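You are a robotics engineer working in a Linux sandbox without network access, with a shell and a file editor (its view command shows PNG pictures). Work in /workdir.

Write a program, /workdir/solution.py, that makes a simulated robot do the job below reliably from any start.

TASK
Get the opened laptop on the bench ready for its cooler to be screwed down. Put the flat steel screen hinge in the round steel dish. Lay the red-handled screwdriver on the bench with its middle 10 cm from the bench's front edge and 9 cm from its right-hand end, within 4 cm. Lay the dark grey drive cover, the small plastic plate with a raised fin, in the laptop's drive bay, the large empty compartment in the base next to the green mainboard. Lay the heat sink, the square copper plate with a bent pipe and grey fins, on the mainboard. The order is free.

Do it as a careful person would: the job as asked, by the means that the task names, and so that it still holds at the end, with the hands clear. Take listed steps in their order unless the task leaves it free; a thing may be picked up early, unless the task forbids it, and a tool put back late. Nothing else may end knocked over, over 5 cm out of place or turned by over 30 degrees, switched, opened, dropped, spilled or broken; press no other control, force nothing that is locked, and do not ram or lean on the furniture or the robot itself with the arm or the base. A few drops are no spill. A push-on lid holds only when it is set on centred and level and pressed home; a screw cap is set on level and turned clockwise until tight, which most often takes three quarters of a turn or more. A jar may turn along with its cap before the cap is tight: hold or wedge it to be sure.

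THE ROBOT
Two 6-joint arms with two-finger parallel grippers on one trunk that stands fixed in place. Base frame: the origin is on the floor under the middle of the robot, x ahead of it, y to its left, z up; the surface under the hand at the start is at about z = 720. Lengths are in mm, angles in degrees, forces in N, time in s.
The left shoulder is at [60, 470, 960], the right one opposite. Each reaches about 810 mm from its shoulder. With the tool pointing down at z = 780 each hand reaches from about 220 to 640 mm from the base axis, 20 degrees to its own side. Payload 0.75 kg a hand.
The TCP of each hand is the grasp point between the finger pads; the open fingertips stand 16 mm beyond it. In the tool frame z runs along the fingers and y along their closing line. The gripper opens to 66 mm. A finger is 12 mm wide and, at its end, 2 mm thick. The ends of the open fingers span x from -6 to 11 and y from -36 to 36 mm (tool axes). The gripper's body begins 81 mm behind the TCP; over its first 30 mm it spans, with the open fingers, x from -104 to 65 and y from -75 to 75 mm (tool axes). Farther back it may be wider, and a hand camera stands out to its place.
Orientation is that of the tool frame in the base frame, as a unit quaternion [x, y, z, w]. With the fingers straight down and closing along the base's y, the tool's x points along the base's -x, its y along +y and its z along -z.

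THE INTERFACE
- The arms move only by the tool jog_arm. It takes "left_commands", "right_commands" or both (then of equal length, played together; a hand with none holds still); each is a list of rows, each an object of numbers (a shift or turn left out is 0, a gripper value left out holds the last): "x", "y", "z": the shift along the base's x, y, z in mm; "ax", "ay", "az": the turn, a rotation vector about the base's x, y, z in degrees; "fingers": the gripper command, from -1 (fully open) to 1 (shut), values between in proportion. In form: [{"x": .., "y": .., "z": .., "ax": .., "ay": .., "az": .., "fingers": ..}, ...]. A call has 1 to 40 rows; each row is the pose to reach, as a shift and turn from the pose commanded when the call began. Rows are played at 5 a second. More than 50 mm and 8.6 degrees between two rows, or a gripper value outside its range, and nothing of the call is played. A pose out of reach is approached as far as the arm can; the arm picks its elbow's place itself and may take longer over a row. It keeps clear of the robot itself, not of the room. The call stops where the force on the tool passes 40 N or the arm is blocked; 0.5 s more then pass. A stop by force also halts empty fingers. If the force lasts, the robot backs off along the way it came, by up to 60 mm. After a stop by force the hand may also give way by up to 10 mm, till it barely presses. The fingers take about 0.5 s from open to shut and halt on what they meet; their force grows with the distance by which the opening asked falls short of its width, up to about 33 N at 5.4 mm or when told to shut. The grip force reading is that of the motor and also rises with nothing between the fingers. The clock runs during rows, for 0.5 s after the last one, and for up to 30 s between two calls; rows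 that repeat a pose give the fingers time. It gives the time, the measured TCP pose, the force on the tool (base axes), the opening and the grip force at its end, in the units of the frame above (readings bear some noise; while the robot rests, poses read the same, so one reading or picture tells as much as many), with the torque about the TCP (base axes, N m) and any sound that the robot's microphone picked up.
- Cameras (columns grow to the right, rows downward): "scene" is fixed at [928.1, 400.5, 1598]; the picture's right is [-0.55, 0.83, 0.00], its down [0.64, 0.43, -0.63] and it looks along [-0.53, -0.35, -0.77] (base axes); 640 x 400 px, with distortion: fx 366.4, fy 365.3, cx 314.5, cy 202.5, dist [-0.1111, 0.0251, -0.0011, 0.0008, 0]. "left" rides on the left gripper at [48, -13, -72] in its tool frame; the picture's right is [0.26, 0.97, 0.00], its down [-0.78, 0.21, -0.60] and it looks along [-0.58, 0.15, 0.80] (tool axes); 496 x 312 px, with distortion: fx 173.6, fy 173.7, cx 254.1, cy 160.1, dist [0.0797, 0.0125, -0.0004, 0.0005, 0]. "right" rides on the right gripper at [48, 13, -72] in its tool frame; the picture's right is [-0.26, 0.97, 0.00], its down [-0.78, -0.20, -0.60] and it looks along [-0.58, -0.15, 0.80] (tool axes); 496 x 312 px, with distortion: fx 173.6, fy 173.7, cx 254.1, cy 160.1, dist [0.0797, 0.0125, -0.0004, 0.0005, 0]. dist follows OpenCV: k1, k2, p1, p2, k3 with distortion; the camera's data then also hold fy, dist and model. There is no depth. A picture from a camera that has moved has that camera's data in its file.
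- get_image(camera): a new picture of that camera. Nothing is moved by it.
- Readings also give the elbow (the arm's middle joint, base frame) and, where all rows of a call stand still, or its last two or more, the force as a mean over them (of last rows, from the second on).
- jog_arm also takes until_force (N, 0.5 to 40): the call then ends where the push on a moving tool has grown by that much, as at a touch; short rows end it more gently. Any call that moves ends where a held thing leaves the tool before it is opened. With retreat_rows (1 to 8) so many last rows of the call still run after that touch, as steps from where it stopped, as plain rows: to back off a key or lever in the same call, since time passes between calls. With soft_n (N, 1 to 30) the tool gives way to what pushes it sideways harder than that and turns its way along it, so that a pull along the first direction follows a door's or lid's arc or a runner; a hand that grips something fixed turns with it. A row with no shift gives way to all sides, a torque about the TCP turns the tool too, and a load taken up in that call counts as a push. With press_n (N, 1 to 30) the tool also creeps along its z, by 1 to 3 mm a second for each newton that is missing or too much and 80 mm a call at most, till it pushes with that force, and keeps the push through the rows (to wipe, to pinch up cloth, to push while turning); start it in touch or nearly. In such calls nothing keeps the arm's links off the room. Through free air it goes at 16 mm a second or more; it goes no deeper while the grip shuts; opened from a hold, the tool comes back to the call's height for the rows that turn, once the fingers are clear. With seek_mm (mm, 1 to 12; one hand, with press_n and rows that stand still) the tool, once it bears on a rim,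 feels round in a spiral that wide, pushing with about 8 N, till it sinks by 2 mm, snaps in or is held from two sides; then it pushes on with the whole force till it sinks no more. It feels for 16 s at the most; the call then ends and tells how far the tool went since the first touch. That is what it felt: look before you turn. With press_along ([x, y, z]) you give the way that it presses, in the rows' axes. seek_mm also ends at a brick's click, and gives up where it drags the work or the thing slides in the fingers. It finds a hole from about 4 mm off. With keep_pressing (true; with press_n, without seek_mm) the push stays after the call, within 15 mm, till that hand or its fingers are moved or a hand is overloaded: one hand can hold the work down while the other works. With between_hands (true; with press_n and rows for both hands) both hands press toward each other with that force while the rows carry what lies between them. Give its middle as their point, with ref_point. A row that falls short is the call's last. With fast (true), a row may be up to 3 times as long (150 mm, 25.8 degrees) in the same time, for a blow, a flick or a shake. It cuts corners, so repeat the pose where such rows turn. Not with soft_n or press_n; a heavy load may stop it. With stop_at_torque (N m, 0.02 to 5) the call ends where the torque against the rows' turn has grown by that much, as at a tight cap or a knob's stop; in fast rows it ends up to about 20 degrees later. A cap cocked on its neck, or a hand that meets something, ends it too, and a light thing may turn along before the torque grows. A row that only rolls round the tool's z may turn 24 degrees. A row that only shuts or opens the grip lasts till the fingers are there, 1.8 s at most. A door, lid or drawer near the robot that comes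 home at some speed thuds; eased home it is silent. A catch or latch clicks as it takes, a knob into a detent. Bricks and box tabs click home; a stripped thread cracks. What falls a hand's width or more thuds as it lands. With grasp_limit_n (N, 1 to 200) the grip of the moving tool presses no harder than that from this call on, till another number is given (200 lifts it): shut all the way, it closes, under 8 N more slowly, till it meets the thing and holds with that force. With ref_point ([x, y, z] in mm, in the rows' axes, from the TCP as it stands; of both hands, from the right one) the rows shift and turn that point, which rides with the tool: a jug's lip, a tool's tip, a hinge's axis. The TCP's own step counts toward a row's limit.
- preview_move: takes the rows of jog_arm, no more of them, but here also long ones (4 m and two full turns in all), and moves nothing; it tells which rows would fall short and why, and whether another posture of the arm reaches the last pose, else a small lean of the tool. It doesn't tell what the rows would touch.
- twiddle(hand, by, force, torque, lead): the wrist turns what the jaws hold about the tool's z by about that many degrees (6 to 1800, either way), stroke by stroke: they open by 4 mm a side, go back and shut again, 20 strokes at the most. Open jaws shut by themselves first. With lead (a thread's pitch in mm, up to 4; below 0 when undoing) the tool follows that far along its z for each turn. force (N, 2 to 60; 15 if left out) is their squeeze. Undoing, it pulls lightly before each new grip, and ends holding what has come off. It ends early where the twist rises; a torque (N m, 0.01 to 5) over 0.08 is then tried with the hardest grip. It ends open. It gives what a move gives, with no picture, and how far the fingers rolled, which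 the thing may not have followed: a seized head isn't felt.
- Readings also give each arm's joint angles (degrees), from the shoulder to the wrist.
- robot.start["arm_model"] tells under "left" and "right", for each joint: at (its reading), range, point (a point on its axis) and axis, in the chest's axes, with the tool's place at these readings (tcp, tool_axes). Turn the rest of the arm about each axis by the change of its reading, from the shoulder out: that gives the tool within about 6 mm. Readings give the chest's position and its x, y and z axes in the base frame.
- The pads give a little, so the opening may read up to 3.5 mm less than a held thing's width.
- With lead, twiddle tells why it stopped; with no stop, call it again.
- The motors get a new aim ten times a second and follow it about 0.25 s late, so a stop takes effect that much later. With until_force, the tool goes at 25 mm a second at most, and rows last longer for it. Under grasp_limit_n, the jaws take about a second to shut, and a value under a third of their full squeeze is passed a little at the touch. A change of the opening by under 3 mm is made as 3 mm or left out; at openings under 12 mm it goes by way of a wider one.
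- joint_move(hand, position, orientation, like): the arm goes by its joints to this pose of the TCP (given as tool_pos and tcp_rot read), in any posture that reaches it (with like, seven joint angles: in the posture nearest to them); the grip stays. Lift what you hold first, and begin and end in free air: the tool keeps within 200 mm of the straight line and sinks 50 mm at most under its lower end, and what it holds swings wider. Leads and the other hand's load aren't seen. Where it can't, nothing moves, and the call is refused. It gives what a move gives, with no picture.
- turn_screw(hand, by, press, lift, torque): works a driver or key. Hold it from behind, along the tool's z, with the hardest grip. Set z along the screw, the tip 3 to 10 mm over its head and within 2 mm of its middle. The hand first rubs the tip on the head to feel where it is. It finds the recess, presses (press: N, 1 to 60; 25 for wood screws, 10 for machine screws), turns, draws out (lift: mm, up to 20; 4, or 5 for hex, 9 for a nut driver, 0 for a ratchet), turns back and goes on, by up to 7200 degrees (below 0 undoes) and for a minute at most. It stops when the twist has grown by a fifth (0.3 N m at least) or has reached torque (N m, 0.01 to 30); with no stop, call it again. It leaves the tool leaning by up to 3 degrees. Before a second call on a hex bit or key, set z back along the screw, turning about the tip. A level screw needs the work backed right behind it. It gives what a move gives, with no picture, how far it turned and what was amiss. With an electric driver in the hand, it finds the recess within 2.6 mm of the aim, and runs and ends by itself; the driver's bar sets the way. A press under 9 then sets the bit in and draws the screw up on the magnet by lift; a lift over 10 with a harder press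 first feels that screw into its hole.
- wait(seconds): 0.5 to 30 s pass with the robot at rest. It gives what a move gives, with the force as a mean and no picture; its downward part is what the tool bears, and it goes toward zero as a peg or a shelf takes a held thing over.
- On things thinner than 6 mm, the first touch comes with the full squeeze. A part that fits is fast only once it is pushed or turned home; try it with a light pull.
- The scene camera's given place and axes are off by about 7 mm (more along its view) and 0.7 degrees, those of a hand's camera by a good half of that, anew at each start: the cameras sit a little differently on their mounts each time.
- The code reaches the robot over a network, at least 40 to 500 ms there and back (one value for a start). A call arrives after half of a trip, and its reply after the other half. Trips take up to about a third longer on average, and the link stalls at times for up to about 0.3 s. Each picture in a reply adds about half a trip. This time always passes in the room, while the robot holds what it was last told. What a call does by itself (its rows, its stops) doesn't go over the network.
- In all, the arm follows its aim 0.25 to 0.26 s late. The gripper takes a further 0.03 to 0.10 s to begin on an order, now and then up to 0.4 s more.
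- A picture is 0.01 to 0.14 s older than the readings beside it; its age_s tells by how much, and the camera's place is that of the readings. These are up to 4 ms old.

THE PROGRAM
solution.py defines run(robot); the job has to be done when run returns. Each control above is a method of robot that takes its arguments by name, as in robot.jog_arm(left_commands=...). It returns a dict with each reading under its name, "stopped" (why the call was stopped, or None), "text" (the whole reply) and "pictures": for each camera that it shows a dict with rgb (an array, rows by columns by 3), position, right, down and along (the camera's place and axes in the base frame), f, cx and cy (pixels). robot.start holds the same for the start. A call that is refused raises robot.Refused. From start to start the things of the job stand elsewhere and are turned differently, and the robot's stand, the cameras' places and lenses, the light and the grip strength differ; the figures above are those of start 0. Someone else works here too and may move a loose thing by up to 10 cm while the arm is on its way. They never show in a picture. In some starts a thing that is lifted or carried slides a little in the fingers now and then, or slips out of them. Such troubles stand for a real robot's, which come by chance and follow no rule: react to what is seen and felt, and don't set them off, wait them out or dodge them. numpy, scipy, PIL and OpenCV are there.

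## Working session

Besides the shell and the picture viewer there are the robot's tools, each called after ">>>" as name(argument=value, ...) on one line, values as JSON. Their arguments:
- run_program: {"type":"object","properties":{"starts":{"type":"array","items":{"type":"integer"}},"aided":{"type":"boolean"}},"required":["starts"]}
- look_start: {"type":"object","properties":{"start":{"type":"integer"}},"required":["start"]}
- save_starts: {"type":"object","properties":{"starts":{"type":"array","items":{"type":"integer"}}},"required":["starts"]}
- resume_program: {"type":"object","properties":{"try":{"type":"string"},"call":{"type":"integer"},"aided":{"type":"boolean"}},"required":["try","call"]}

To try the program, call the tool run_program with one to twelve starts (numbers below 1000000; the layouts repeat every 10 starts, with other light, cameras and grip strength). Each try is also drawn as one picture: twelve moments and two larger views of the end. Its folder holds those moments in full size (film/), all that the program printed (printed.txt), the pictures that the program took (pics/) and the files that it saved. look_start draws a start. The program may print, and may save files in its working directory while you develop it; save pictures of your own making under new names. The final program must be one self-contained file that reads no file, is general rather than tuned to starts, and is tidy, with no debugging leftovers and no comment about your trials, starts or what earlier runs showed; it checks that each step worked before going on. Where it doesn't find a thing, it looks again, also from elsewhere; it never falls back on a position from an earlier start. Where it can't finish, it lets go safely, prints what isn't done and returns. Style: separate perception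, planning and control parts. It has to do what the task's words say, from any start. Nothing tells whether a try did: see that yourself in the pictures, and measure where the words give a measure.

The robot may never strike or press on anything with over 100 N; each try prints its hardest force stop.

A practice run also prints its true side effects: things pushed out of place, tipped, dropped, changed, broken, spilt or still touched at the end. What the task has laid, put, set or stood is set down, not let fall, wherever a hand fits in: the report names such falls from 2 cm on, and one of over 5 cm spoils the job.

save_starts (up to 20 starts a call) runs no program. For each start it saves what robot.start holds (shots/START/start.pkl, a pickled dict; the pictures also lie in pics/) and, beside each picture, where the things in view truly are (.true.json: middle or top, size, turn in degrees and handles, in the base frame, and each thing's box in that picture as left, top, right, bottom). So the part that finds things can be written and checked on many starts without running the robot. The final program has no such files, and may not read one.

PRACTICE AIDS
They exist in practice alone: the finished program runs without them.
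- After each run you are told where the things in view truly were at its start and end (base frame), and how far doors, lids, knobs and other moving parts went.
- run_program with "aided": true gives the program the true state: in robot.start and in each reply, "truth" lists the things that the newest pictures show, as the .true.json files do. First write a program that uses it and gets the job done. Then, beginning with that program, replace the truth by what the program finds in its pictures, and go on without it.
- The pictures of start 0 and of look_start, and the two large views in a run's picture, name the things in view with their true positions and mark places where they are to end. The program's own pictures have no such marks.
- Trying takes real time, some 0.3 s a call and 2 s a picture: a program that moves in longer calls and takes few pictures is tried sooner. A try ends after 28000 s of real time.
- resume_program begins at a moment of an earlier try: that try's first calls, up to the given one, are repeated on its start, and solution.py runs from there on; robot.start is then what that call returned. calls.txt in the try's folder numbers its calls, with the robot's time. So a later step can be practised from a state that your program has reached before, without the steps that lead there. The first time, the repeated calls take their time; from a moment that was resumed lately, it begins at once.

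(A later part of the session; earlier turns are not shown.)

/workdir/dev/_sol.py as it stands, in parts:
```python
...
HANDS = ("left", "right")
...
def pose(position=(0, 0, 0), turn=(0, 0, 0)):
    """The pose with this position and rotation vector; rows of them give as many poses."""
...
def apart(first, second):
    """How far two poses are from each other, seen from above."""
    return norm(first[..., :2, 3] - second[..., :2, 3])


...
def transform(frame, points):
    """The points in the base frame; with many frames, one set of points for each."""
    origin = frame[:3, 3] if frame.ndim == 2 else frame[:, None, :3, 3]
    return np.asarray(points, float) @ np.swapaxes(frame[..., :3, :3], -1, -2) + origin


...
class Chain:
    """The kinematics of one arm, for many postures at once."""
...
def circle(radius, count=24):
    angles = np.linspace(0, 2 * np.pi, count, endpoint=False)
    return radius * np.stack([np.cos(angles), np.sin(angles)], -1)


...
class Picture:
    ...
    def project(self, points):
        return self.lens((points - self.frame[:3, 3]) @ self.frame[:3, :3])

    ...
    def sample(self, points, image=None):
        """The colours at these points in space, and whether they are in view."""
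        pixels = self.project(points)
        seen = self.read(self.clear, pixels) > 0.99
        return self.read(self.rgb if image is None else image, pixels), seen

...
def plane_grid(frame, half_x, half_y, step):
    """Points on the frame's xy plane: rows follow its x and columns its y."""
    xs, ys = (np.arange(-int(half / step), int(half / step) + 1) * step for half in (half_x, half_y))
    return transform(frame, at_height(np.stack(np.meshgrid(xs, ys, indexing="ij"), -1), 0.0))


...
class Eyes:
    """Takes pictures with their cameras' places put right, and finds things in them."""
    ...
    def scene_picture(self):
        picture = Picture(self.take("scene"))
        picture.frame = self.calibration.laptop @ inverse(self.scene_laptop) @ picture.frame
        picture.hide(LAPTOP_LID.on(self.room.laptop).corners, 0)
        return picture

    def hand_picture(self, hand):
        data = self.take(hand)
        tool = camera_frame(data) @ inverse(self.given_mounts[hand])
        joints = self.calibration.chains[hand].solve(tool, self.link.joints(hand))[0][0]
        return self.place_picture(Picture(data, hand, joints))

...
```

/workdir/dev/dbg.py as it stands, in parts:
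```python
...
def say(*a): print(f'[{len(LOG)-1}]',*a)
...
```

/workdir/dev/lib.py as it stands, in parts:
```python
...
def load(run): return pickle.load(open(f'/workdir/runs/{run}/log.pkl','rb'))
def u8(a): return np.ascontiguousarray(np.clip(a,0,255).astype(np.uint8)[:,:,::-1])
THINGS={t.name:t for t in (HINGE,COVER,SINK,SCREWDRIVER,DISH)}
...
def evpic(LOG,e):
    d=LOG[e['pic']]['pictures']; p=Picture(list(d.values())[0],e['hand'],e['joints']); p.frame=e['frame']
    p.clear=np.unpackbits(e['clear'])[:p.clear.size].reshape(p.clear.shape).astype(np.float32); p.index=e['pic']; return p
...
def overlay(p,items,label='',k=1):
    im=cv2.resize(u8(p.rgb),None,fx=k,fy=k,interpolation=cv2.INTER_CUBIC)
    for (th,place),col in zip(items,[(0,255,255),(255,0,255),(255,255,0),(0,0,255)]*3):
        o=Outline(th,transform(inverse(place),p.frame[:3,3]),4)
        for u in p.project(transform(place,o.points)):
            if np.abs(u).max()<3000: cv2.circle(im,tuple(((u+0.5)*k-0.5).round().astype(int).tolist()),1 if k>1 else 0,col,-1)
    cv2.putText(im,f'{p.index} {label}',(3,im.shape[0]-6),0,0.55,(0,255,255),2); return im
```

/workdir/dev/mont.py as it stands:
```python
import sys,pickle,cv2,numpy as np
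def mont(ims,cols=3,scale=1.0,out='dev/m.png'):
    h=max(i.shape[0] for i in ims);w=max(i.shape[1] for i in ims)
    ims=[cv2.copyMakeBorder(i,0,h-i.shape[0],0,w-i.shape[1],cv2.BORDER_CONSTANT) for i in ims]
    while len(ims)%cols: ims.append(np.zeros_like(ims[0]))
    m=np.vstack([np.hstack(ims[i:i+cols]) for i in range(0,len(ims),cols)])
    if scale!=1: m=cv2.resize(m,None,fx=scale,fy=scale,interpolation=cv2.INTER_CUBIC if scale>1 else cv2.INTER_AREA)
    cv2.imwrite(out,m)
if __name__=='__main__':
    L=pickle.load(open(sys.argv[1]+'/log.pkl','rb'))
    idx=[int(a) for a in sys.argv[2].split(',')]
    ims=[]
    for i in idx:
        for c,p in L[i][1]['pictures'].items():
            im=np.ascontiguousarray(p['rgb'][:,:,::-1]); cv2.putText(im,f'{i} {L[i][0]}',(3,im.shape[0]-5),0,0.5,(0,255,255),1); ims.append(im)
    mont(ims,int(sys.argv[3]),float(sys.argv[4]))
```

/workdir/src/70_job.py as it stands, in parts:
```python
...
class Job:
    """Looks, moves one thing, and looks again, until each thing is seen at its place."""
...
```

```bash
cd /workdir/dev; cat dbg.py x3.py lib.py ve.py build.py rbuild.py tt.py t51.py
```

```text
# ---- dev only
import pickle, time, traceback
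np.set_printoptions(suppress=True, precision=1, linewidth=200)
LOG=[]; EV=[]; TRUTH={}; JOB=[]; VERBOSE=False
TN={'hinge':'steel screen hinge','drive cover':'grey drive cover','heat sink':'copper heat sink','screwdriver':'red screwdriver','dish':'screw dish'}
class Proxy:
    def __init__(s,r): s._r=r; s.start=r.start; LOG.append(dict(r.start))
    def __getattr__(s,name):
        f=getattr(s._r,name)
        if not callable(f) or isinstance(f,type): return f
        def g(**kw):
            if JOB: LOG[-1]['state']=snapshot(JOB[0])
            rep=f(**kw); d=dict(rep); d['call']=(name,kw); LOG.append(d)
            for t in d.get('truth') or []: TRUTH[t['name']]=(len(LOG)-1,t)
            return rep
        return g
def snapshot(j):
    c=j.eyes.calibration; r=j.room
    return copy.deepcopy(dict(errors=c.errors,mounts=c.mounts,claptop=c.laptop,scene=j.eyes.scene_laptop,laptop=r.laptop,bench=r.bench,
        places={t.name:p for t,p in r.places.items()},lead={h:a.lead for h,a in j.arms.items()},parked=j.parked,command={h:a.command for h,a in j.arms.items()},
        readings={k:v for k,v in j.link.readings.items() if k not in ('pictures','truth','text','arm_model')}))
def restore(j,s):
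    c=j.eyes.calibration; r=j.room
    c.errors,c.mounts,c.laptop,j.eyes.scene_laptop,r.laptop,r.bench=(s[k] for k in ('errors','mounts','claptop','scene','laptop','bench'))
    r.places={t:s['places'][t.name] for t in (HINGE,COVER,SINK,SCREWDRIVER,DISH) if t.name in s['places']}
    for h in HANDS: j.arms[h].lead=s['lead'][h]; j.planners[h].field_of_view=j.eyes.field_of_view(h)
    j.parked=s['parked']; j.link.readings=s['readings']
    for h,a in j.arms.items(): a.command=s['command'][h] if 'command' in s else a.readings+a.lead-a.sag_and_play(a.readings)[0]
def tr(thing):
    i,t=TRUTH.get(TN[thing.name],(None,None))
    if t is None: return ''
    return f" T{'' if i==len(LOG)-1 else '(old)'} {np.array(t['centre'])} y{t['yaw']+(90 if thing is HINGE else 0):.0f} t{t['tilt']} z{t['foot_top_z'][0]}"
def say(*a): print(f'[{len(LOG)-1}]',*a)
def fp(p): return 'None' if p is None else f'{p[:3,3]} y{yaw_of(p):.0f} t{tilt_of(p):.0f}'
def ev(kind,**k):
    if 'picture' in k:
        p=k.pop('picture'); k.update(frame=p.frame,hand=p.hand,joints=p.joints,pic=p.index,clear=np.packbits(p.clear>0.5))
    EV.append(dict(kind=kind,call=len(LOG)-1,**k))
def wrap_method(cls,name,after):
    f=getattr(cls,name)
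    def g(self,*a,**k):
        r=f(self,*a,**k); after(self,r,*a,**k); return r
    setattr(cls,name,g)
wrap_method(Job,'__init__',lambda self,r,*a: JOB.append(self))
def _hp(self,r,*a): r.index=len(LOG)-1
wrap_method(Eyes,'hand_picture',_hp); wrap_method(Eyes,'scene_picture',_hp)
def _cand(self,r,thing,picture,centre,reach,*a,**k):
    ev('cand',thing=thing.name,picture=picture,centre=centre,reach=reach,found=[(s.place,s.quality,s.share) for s in r],laptop=self.room.laptop,places={t.name:p for t,p in self.room.places.items()})
    if picture.hand: say('find',thing.name,(fp(r[0].place)+f' q{r[0].quality:.2f} s{r[0].share:.2f}') if r else 'NONE',tr(thing))
wrap_method(Eyes,'candidates',_cand)
def _fb(self,r,pictures,others):
    for p in pictures: ev('bench',picture=p,laptop=self.room.laptop)
    T={t['name']:t for t in LOG[0].get('truth') or []}
    c=self.calibration
    say('bench',len(pictures),r and fp(self.room.bench),'laptop',fp(self.room.laptop),'T',T and T['opened laptop']['centre'],[(c.mount(h)-c.given_mounts[h])[:3,3] for h in HANDS],[c.errors[h][6:9] for h in HANDS])
wrap_method(Eyes,'find_bench',_fb)
def _cal(self,r,pictures):
    if not r: say('no board',pictures[-1].hand,len(pictures))
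wrap_method(Eyes,'calibrate',_cal)
def _plan(self,r,task,place):
    z=r.hold[:3,2]; say('plan',task.thing.name,r.hand,f'w{r.grip.width}',f'cost {r.cost:.1f} lean {np.degrees(np.arcsin(-r.hold[2,0])):.0f} roll {np.degrees(np.arcsin(r.hold[2,1])):.0f} goal',fp(inverse(self.room.laptop)@r.goal))
    self.thing=task.thing; self.hand=r.hand
wrap_method(Job,'plan',_plan)
def note(self,what,**k):
    s=f'open {self.arms[self.hand].opening}'
    if 'miss' in k: s+=f" miss {k['miss']} f {self.link.readings[self.hand+'_contact_force']}"
    if 'expected' in k: s+=f" exp {fp(k['expected'])}"+tr(self.thing)
    say(what,s); ev(what,thing=self.thing.name,opening=self.arms[self.hand].opening,laptop=self.room.laptop,**k)
Job.note=note
_follow=Arm.follow
def follow(self,path,*a,**k):
    q0=self.joints; l0=self.lead
    try: _follow(self,path,*a,**k)
    finally:
        if VERBOSE: say('  f',self.hand[0],'aim',transform(self.chain.forward(path[-1]),FINGERTIP),'miss',self.miss(self.chain.forward(path[-1])),'f',self.link.readings[self.hand+'_contact_force'])
        ev('follow',hand=self.hand,q0=q0,lead=l0,path=path,q1=self.joints,force=self.link.readings[self.hand+'_contact_force'])
Arm.follow=follow
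_run=run
def run(robot):
    t0=time.process_time()
    try: _run(Proxy(robot))
    except Exception: traceback.print_exc(); print(traceback.format_exc())
    finally:
        print('calls',len(LOG),'pics',sum('pictures' in d and bool(d['pictures']) for d in LOG),'cpu',round(time.process_time()-t0))
        pickle.dump((LOG,EV),open('log.pkl','wb'))
# data collection: wrong or failed finds are replaced by the truth
Job.ATTEMPTS=3; Job.ROUNDS=1
def true_place(room,thing):
    i,t=TRUTH.get(TN[thing.name],(None,None))
    if i!=len(LOG)-1: return None
    g=room.laptop[:3,3]*0+GAUGE[0]
    return room.laid(thing,flat_pose(t['centre'][0]+g[0],t['centre'][1]+g[1],0 if thing is DISH else t['yaw']+(90 if thing is HINGE else 0)))
GAUGE=[np.zeros(3)]
def _g(self,r,*a):
    T={t['name']:t for t in LOG[0]['truth']}; GAUGE[0]=self.room.laptop[:3,3]-T['opened laptop']['centre']
wrap_method(Eyes,'find_bench',_g)
_find=Eyes.find
def find(self,thing,picture,centre,reach=130):
    r=_find(self,thing,picture,centre,reach); t=true_place(self.room,thing)
    if t is not None and norm(t[:2,3]-centre[:2])<reach and picture.sample(transform(t,thing.corners))[1].mean()>0.4 and (r is None or apart(r,t)>9 or abs(yaw_of(inverse(r)@t))>12):
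        say('  !! WRONG',thing.name); r=self.room.places[thing]=t
    return r
Eyes.find=find
_do=Job.do
def do(self,task):
    r=_do(self,task)
    if task.thing is HINGE and r:
        for yaw,d,lean in ((0,170,-10),(70,150,10),(-60,200,-10)):
            self.note('indish',picture=self.look('right',self.room.places[DISH][:3,3]+(0,0,15),d,yaw=yaw,lean=lean),expected=true_place(self.room,HINGE))
    return r
Job.do=do
import os
os.environ.setdefault('OMP_NUM_THREADS','1'); os.environ.setdefault('OPENBLAS_NUM_THREADS','1')
import pickle,time,json,glob,sys
from build import source
open('/workdir/dev/_sol.py','w').write(source())
from _sol import *
from mont import mont
cv2.setNumThreads(1)
np.set_printoptions(suppress=True,linewidth=200,precision=2)
def load(run): return pickle.load(open(f'/workdir/runs/{run}/log.pkl','rb'))
def u8(a): return np.ascontiguousarray(np.clip(a,0,255).astype(np.uint8)[:,:,::-1])
THINGS={t.name:t for t in (HINGE,COVER,SINK,SCREWDRIVER,DISH)}
TN={'hinge':'steel screen hinge','drive cover':'grey drive cover','heat sink':'copper heat sink','screwdriver':'red screwdriver','dish':'screw dish'}
def evpic(LOG,e):
    d=LOG[e['pic']]['pictures']; p=Picture(list(d.values())[0],e['hand'],e['joints']); p.frame=e['frame']
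    p.clear=np.unpackbits(e['clear'])[:p.clear.size].reshape(p.clear.shape).astype(np.float32); p.index=e['pic']; return p
def truth_at(LOG,i,name):
    for t in LOG[i].get('truth') or []:
        if t['name']==TN.get(name,name): return t
def overlay(p,items,label='',k=1):
    im=cv2.resize(u8(p.rgb),None,fx=k,fy=k,interpolation=cv2.INTER_CUBIC)
    for (th,place),col in zip(items,[(0,255,255),(255,0,255),(255,255,0),(0,0,255)]*3):
        o=Outline(th,transform(inverse(place),p.frame[:3,3]),4)
        for u in p.project(transform(place,o.points)):
            if np.abs(u).max()<3000: cv2.circle(im,tuple(((u+0.5)*k-0.5).round().astype(int).tolist()),1 if k>1 else 0,col,-1)
    cv2.putText(im,f'{p.index} {label}',(3,im.shape[0]-6),0,0.55,(0,255,255),2); return im
# view events: ve.py run idx,idx cols scale
from lib import *
LOG,EV=load(sys.argv[1]); idx=[int(a) for a in sys.argv[2].split(',')]; k=float(sys.argv[4]) if len(sys.argv)>4 else 1
ims=[]
for i in idx:
    es=[e for e in EV if e.get('pic')==i]
    if not es:
        im=u8(list(LOG[i]['pictures'].values())[0]['rgb']); ims.append(cv2.resize(im,None,fx=k,fy=k)); continue
    items=[]
    for e in es:
        if e.get('found'): items.append((THINGS[e['thing']],e['found'][0][0]))
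        if 'expected' in e: items.append((THINGS[e['thing']],e['expected']))
    ims.append(overlay(evpic(LOG,es[0]),items,es[0]['kind'],k))
mont(ims,int(sys.argv[3]),1,'m.png')
import glob,sys
def source(extra=(),upto='99'):
    return ''.join(open(f).read() for f in sorted(glob.glob('/workdir/src/*.py')) if f.split('/')[-1][:2]<=upto)+''.join(open(f).read() for f in extra)
if __name__=='__main__':
    open('/workdir/solution.py','w').write(source(sys.argv[1:]).rstrip()+'\n')
# rbuild.py run call exp.py : solution that resumes with the logged state and calls experiment(job)
import sys,pickle,base64,zlib,numpy as np
from build import source
run_,call=sys.argv[1],int(sys.argv[2])
L,E=pickle.load(open(f'/workdir/runs/{run_}/log.pkl','rb'))
st={k:v for k,v in L[0].items() if k not in('text','state')}
st['pictures']={c:{**p,'rgb':np.zeros_like(p['rgb'])} for c,p in st['pictures'].items()}
blob=base64.b64encode(zlib.compress(pickle.dumps((st,L[call]['state'])))).decode()
tail=f'''
import base64,zlib
def _run(robot):
    st,state=pickle.loads(zlib.decompress(base64.b64decode("{blob}")))
    robot.start=st; LOG[0]=dict(st)
    job=Job(robot); restore(job,state); experiment(job)
'''
open('/workdir/solution.py','w').write(source(['dbg.py']+sys.argv[3:])+tail)
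# truth changes over time: tt.py run
import pickle,sys,numpy as np
LOG,EV=pickle.load(open(f'/workdir/runs/{sys.argv[1]}/log.pkl','rb'))
last={}
for i,d in enumerate(LOG):
    for t in d.get('truth') or []:
        c=t.get('centre') or t.get('top'); 
        if c is None: continue
        s=(tuple(c),round(t.get('yaw',0)),t.get('tilt'))
        p=last.get(t['name'])
        if p is not None and (np.abs(np.subtract(s[0],p[1][0])).max()>0.9 or abs(s[1]-p[1][1])>1): print(i,f'(since {p[0]})',t['name'],s,t.get('foot_top_z'))
        last[t['name']]=(i,s)
from lib import *
class FakeLink(Link):
    def __init__(s,LOG): s.LOG=LOG; s.start=s.readings=LOG[0]; s.i=0
    def at(s,i):
        s.i=i; s.readings=[d for d in s.LOG[:i+1] if 'left_tool_pos' in d][-1]
    def call(s,name,**k): return s.LOG[s.i]
def replay(run):
    LOG,EV=load(run); link=FakeLink(LOG); st=LOG[0]
    chains={h:Chain(st['arm_model'][h],st['chest position']) for h in HANDS}
    E=Eyes(link,chains); E.find_laptop(st['pictures']['scene'])
    def pic(i):
        link.at(i); p=E.hand_picture(LOG[i]['call'][1]['camera']); p.index=i; return p
    first=min(e['pic'] for e in EV if e['kind']=='bench')
    ps={h:[] for h in HANDS}
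    for i in range(1,first):
        if LOG[i]['call'][0]=='get_image':
            p=pic(i); ps[p.hand].append(p); E.calibrate(ps[p.hand])
    return LOG,EV,E,pic,ps
if __name__=='__main__':
    LOG,EV,E,pic,ps=replay(sys.argv[1]); C=E.calibration
    def report():
        print(C.errors['left'].round(1),C.errors['right'].round(1),C.laptop[:2,3],yaw_of(C.laptop))
        for p,pts,pix in C.views:
            E.place_picture(p); r=p.project(transform(C.laptop,pts))-pix
            print('  ',p.index,p.hand[0],p.joints.round(),len(pts),'rms %.2f'%np.sqrt((r**2).mean()),r.mean(0))
        for e in EV:
            if e['kind']=='cand' and e['hand'] and e['found'] and e['thing'] in('screwdriver','heat sink') :
                p=pic(e['pic']); th=THINGS[e['thing']]; s=refine(th,[p],e['found'][0][0],(5,5,5,0,0,2),2,pull=0.0005); s=refine(th,[p],s.place,(2,2,4,0,0,1),2,pull=0.0005)
                t=truth_at(LOG,e['pic'],th.name); print(e['pic'],th.name,(s.place[:2,3]-t['centre'][:2]).round(1),s.place[2,3].round(1),round(s.quality,2))
    report()
    for i in (28,30,32,35,37,39,43,45,47):
        p=pic(i); print(i,E.calibrate(ps[p.hand]+[p]),end='; ')
    report()
```

```bash
cd /workdir/dev; cat > t70.py <<'E'
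from lib import *
LOG,EV=load(sys.argv[1])
ims=[]
for e in EV:
    if e['kind']=='bench':
        p=evpic(LOG,e); im=overlay(p,[],'',1.5)
        b=LOG[-2]['state']['bench']; L=e['laptop']
        for fr,col in ((b,(0,255,255)),(L@pose((-176,-507,0)),(255,0,255))):
            pts=np.vstack([[(x,0,0) for x in range(0,300,8)],[(0,y,0) for y in range(0,500,8)]])
            for u in p.project(transform(fr,pts)):
                if np.abs(u).max()<3000: cv2.circle(im,tuple(((u+0.5)*1.5-0.5).round().astype(int).tolist()),1,col,-1)
        ims.append(im)
mont(ims,2,1,'m.png')
E
python3 t70.py 017_start1; head -c 5000 ../runs/017_start8/printed.txt
```

```text
[34] no board right 8
[40] bench 3 [ 277.6 -390.1  720. ] y1 t0 laptop [451.7 120.  720. ] y-0 t0 T [451.0, 120.0, 731.0] [array([ 8.7,  3.5, -3.9]), array([-5.5, -4.6,  7.3])] [array([ 0.5, -0.1, -1.3]), array([ 0.6, -0.1,  0.2])]
[42] find dish [ 377.5 -191.2  720. ] y0 t0 q0.57 s0.93  T [ 377. -192.  741.] y-93 t0 z720.0
[44] find dish [ 377.8 -191.   720. ] y0 t0 q0.60 s0.90  T [ 377. -192.  741.] y-93 t0 z720.0
[46] find hinge [364.8  -4.9 735.5] y-0 t0 q0.62 s1.00  T [365.  -5. 739.] y0 t0 z736.0
[46] plan hinge right w18.3 cost 1.3 lean 0 roll 0 goal [ -73.  -310.9   14.5] y-30 t0
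[48] find hinge [364.9  -4.7 735.5] y0 t0 q0.79 s1.00  T [365.  -5. 739.] y0 t0 z736.0
[51] take open 36.0 miss [ 0.6 -1.3  2.1] f [-4.4, -7.1, 5.2]
[54] lifted open 17.1 exp [363.6  -6.7 779.4] y0 t1 T [364.  -7. 785.] y0 t0 z782.0
[56] over goal open 17.1 exp [ 378.3 -192.4  784.1] y-30 t0 T [ 377. -193.  789.] y-30 t0 z786.0
[56] find dish [ 377.7 -191.3  720. ] y0 t0 q0.76 s0.49  T [ 377. -192.  741.] y-93 t0 z720.0
[63] laid open 17.1 miss [-0.8  0.4 -0.8] f [-3.2, -2.4, 3.6]
[67] find dish [ 378.  -190.9  720. ] y0 t0 q0.58 s0.91  T [ 377. -192.  741.] y-93 t0 z720.0
[69] find hinge NONE  T [ 376. -192.  737.] y-29 t0 z734.0
[69]   !! WRONG hinge
[71] indish open 66.0 exp [ 376.7 -192.   734.5] y-29 t0 T [ 376. -192.  737.] y-29 t0 z734.0
[73] indish open 66.0 exp [ 376.7 -192.   734.5] y-29 t0 T [ 376. -192.  737.] y-29 t0 z734.0
[75] indish open 66.0 exp [ 376.7 -192.   734.5] y-29 t0 T [ 376. -192.  737.] y-29 t0 z734.0
[77] find dish [ 378.1 -191.2  720. ] y0 t0 q0.59 s0.91  T [ 377. -192.  741.] y-93 t0 z720.0
[79] find screwdriver [ 538.5 -123.4  720. ] y-38 t0 q0.76 s1.00  T [ 538. -124.  729.] y-38 t1 z719.0
[79] plan screwdriver right w18 cost 5.5 lean 0 roll 15 goal [ -74.1 -418.4    0. ] y-29 t0
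[81] find screwdriver [ 539. -124.  720.] y-38 t0 q0.71 s0.82  T [ 538. -124.  729.] y-38 t1 z719.0
[85] take open 37.2 miss [ 0.3 -1.1  4.1] f [3.8, 0.2, 14.2]
[88] lifted open 16.8 exp [ 537.7 -125.5  765.6] y-38 t1 T [ 537. -126.  775.] y-38 t1 z764.0
[90] over goal open 16.7 exp [ 377.5 -301.4  770.8] y-29 t1 T [ 376. -301.  779.] y-29 t1 z767.0
[96] laid open 16.7 miss [-0.1  2.6  1.9] f [-3.6, 0.1, 6.7]
[100] find dish [ 377.7 -190.7  720. ] y0 t0 q0.54 s0.93  T [ 377. -192.  741.] y-93 t0 z720.0
[102] find screwdriver [ 373.4 -300.9  720. ] y-29 t0 q0.71 s1.00  T [ 372. -301.  728.] y-28 t30 z715.0
[105] find heat sink [415.6 369.3 720. ] y-89 t0 q0.63 s1.00  T [416. 371. 725.] y-90 t0 z719.0
[105] plan heat sink left w6.4 cost 22.9 lean 0 roll -5 goal [-22.6 -65.5  15.5] y48 t0
[107] find heat sink [415.5 368.4 720. ] y-90 t0 q0.66 s0.71  T [416. 371. 725.] y-90 t0 z719.0
[112] take open 24.1 miss [ 1.1 -0.5  1.4] f [1.6, 0.0, 7.9]
[115] lifted open 5.0 exp [413.  368.7 766.9] y-90 t1 T [417. 371. 773.] y-90 t0 z767.0
[118] over goal open 5.0 exp [429.4  54.2 785.1] y48 t1 T [426.  54. 790.] y48 t1 z783.0
[124] laid open 5.0 miss [ 0.7 -0.8  1.6] f [-2.3, 2.5, 3.5]
[128] find heat sink [428.   53.4 735.5] y48 t0 q0.62 s0.85  T [426.  53. 742.] y48 t1 z735.0
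[130] find drive cover [470.1 504.3 720. ] y-148 t0 q0.80 s1.00  T [469. 505. 733.] y-148 t0 z720.0
[130] plan drive cover left w8.5 cost 3.3 lean 0 roll 0 goal [-24. 102.   3.] y90 t0
[132] find drive cover [469.6 504.4 720. ] y-149 t0 q0.76 s0.89  T [469. 505. 733.] y-148 t0 z720.0
[136] take open 26.8 miss [-0.1 -0.2  1.8] f [12.6, 2.2, -6.4]
[139] lifted open 5.9 exp [467.4 504.6 766.6] y-149 t0 T [467. 504. 780.] y-149 t0 z767.0
[141] over goal open 5.9 exp [426.1 219.2 775.1] y89 t0 T [426. 219. 788.] y88 t1 z775.0
[147] laid open 5.9 miss [1.5 1.  1.6] f [-4.3, 3.3, 3.8]
[151] find drive cover [429.5 223.  723. ] y89 t0 q0.61 s1.00  T [429. 223. 735.] y89 t0 z722.0
All four things are at their places.
calls 153 pics 49 cpu 54
```

View /workdir/dev/m.png

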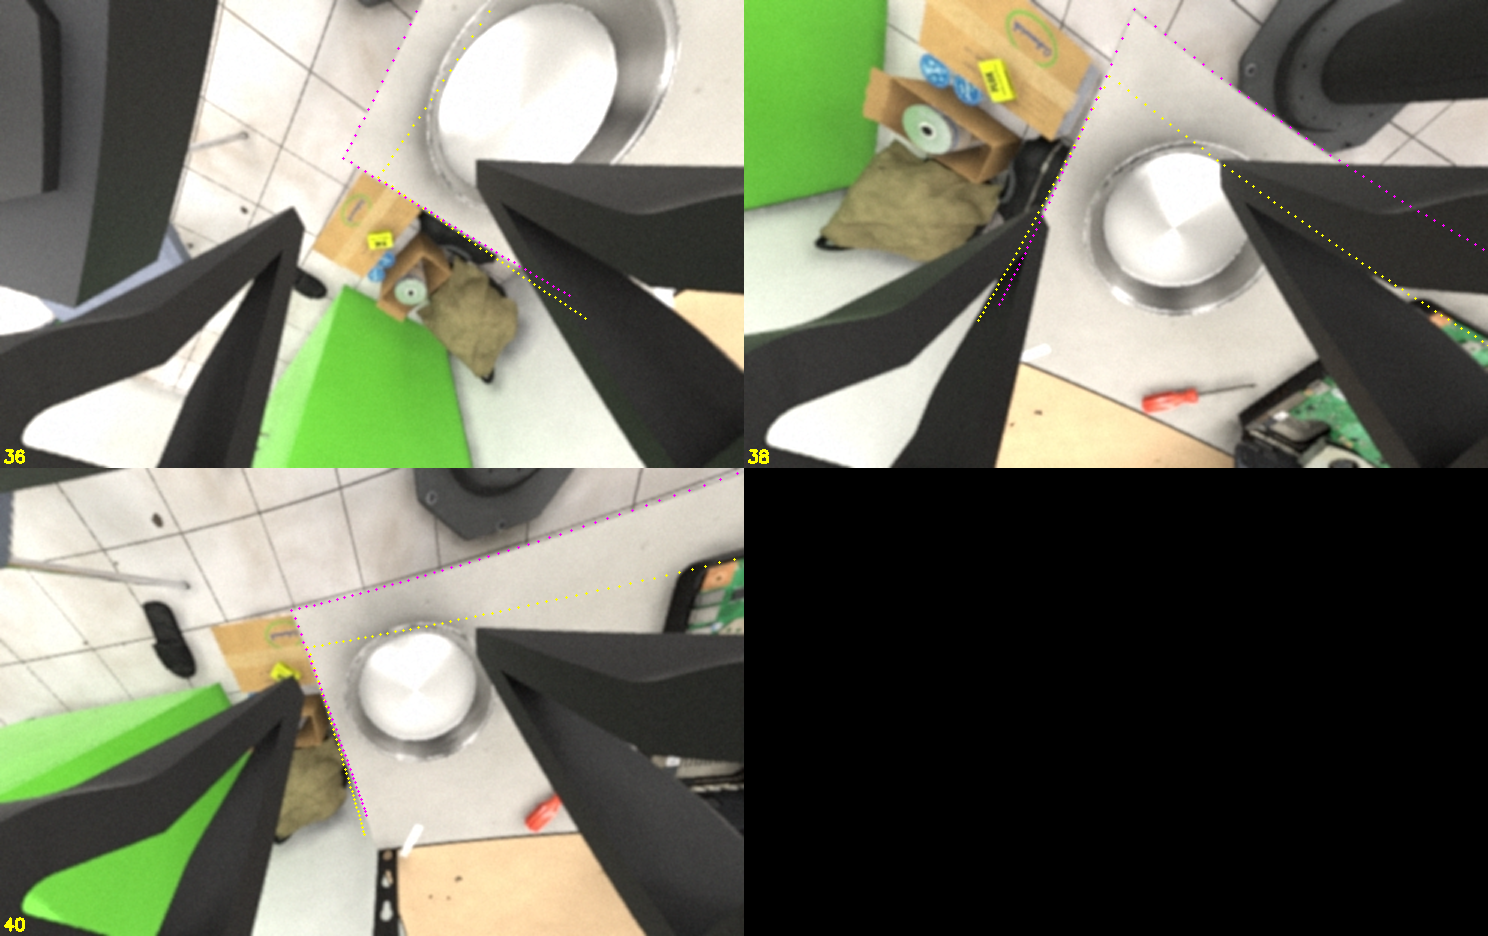

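```bash
cd /workdir/dev; cat > t71.py <<'E'
from lib import *
ims=[]
for s in range(20):
    st=pickle.load(open(f'/workdir/shots/{s}/start.pkl','rb'))
    ims.append(cv2.resize(u8(st['pictures']['scene']['rgb']),None,fx=0.6,fy=0.6,interpolation=cv2.INTER_AREA))
mont(ims,4,1,'m.png')
E
python3 t71.py; ls ../runs/*/log.pkl
```

```text
../runs/003_start0/log.pkl
../runs/004_start0/log.pkl
../runs/005_start0/log.pkl
../runs/005_start18/log.pkl
../runs/005_start2/log.pkl
../runs/005_start9/log.pkl
../runs/006_start0/log.pkl
../runs/006_start3/log.pkl
../runs/007_start2/log.pkl
../runs/008_start0/log.pkl
../runs/009_start4/log.pkl
../runs/010_start0/log.pkl
../runs/010_start4/log.pkl
../runs/011_start0/log.pkl
../runs/012_start0/log.pkl
../runs/013_start0/log.pkl
../runs/014_start0/log.pkl
../runs/015_start0/log.pkl
../runs/016_start0/log.pkl
../runs/017_start1/log.pkl
../runs/017_start8/log.pkl
```

View /workdir/dev/m.png

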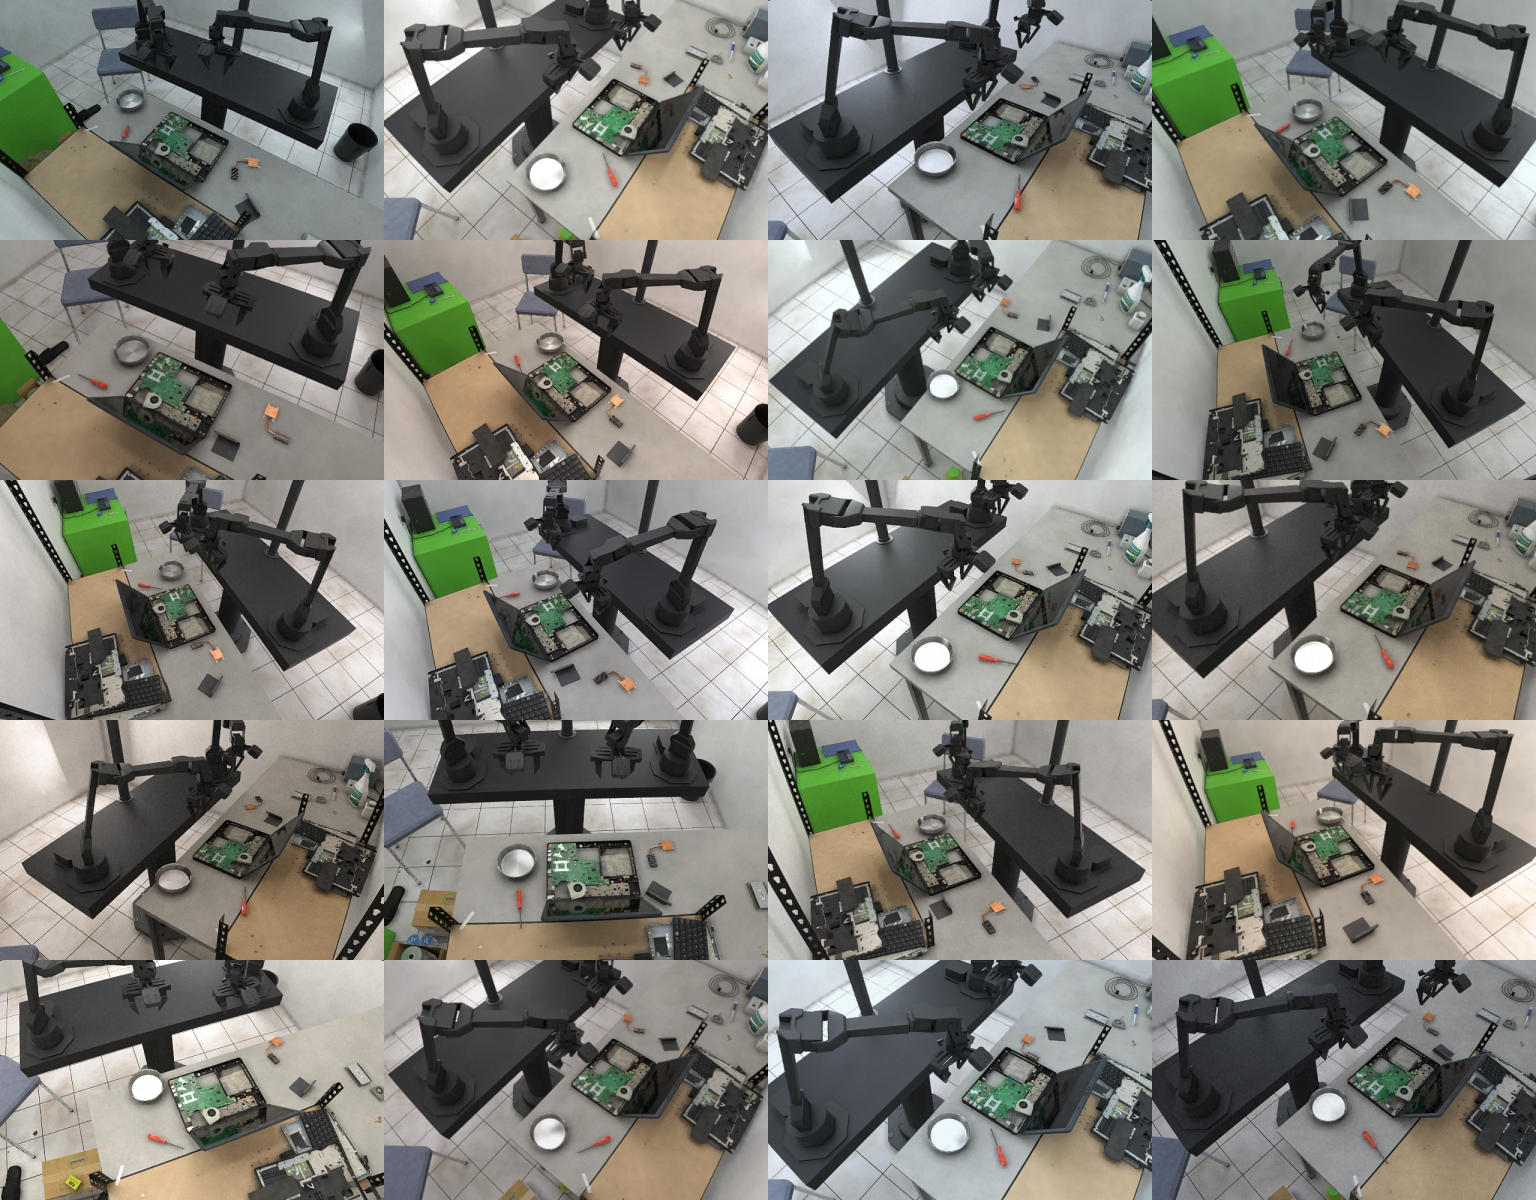

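```bash
cd /workdir/dev; cat >> lib.py <<'E'
class FakeLink(Link):
    def __init__(s,LOG): s.LOG=LOG; s.start=s.readings=LOG[0]; s.i=0
    def at(s,i):
        s.i=i; s.readings=[d for d in s.LOG[:i+1] if 'left_tool_pos' in d][-1]
    def call(s,name,**k): return s.LOG[s.i]
def eyes_at(LOG,i):
    """Eyes with the state logged after call i"""
    link=FakeLink(LOG); st=LOG[0]
    E=Eyes(link,{h:Chain(st['arm_model'][h],st['chest position']) for h in HANDS}); set_state(E,LOG,i)
    def pic(i):
        link.at(i); cam=LOG[i]['call'][1]['camera']; p=E.scene_picture() if cam=='scene' else E.hand_picture(cam); p.index=i; return p
    return E,pic
def set_state(E,LOG,i):
    s=next(LOG[k]['state'] for k in list(range(i,len(LOG)))+list(range(i,0,-1)) if 'state' in LOG[k]); c=E.calibration; r=E.room
    c.errors,c.mounts,c.laptop,E.scene_laptop,r.laptop,r.bench=(s[k] for k in ('errors','mounts','claptop','scene','laptop','bench'))
    r.places={THINGS[n]:p for n,p in s['places'].items()}
E
cat > t72.py <<'E'
from lib import *
import _sol
rows=[]
for run in sys.argv[1:]:
    LOG,EV=load(run)
    near=sorted({e['pic'] for e in EV if e['kind']=='bench'})
    E,pic=eyes_at(LOG,near[-1]); L=E.calibration.laptop
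    idx=[i for i in range(1,near[-1]+1) if LOG[i]['call'][0]=='get_image' and LOG[i]['call'][1]['camera']!='left']
    ims=[]
    for i in idx:
        p=pic(i)
        c,s=p.sample(plane_grid(L@pose((-176,-300,0)),50,300,2)); m=np.median(c[30:40][s[30:40]]) if s[30:40].any() else 128
        ims.append(u8((128+(c/m-1)*300)*s[...,None]))
    rows.append(np.vstack(ims[:12]+[ims[0]*0]*(12-len(ims))))
cv2.imwrite('m.png',np.hstack(rows))
E
python3 t72.py 009_start4 010_start0 017_start1 017_start8 007_start2
```

```text
Traceback (most recent call last):
  File "/workdir/dev/t72.py", line 7, in <module>
    E,pic=eyes_at(LOG,near[-1]); L=E.calibration.laptop
          ~~~~~~~^^^^^^^^^^^^^^
  File "/workdir/dev/lib.py", line 35, in eyes_at
    E=Eyes(link,{h:Chain(st['arm_model'][h],st['chest position']) for h in HANDS}); set_state(E,LOG,i)
                                                                                    ~~~~~~~~~^^^^^^^^^
  File "/workdir/dev/lib.py", line 40, in set_state
    s=next(LOG[k]['state'] for k in list(range(i,len(LOG)))+list(range(i,0,-1)) if 'state' in LOG[k]); c=E.calibration; r=E.room
StopIteration
```

View /workdir/dev/m.png

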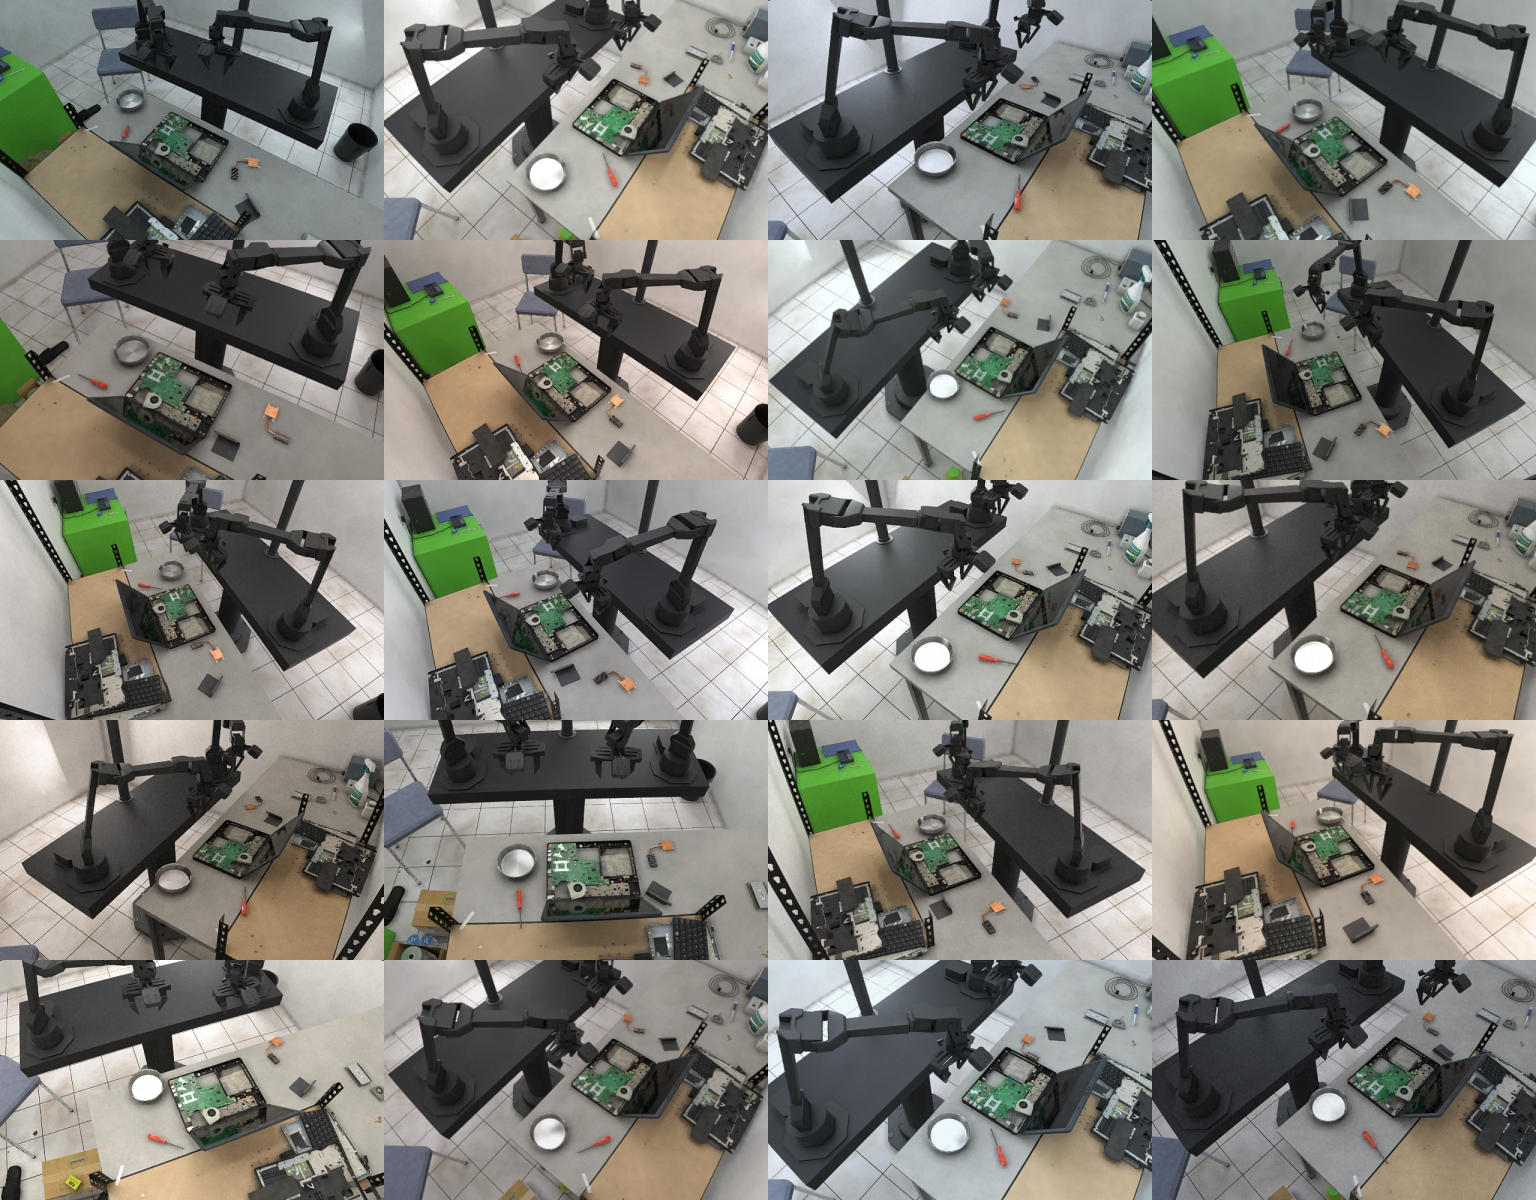

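```bash
cd /workdir/dev; cat >> x3.py <<'E'
_fbench=Eyes.find_bench
def find_bench(self,near,others):
    if len(near)<len(Job.CORNER_VIEWS): return False
    r=_fbench(self,near,others); t=self.calibration.laptop@pose((-176,-507,0))
    if not r or apart(self.room.bench,t)>7: say('  !! WRONG bench'); self.room.bench=t
    return True
Eyes.find_bench=find_bench
E
python3 build.py dbg.py x3.py
```

```text
(no output)
```

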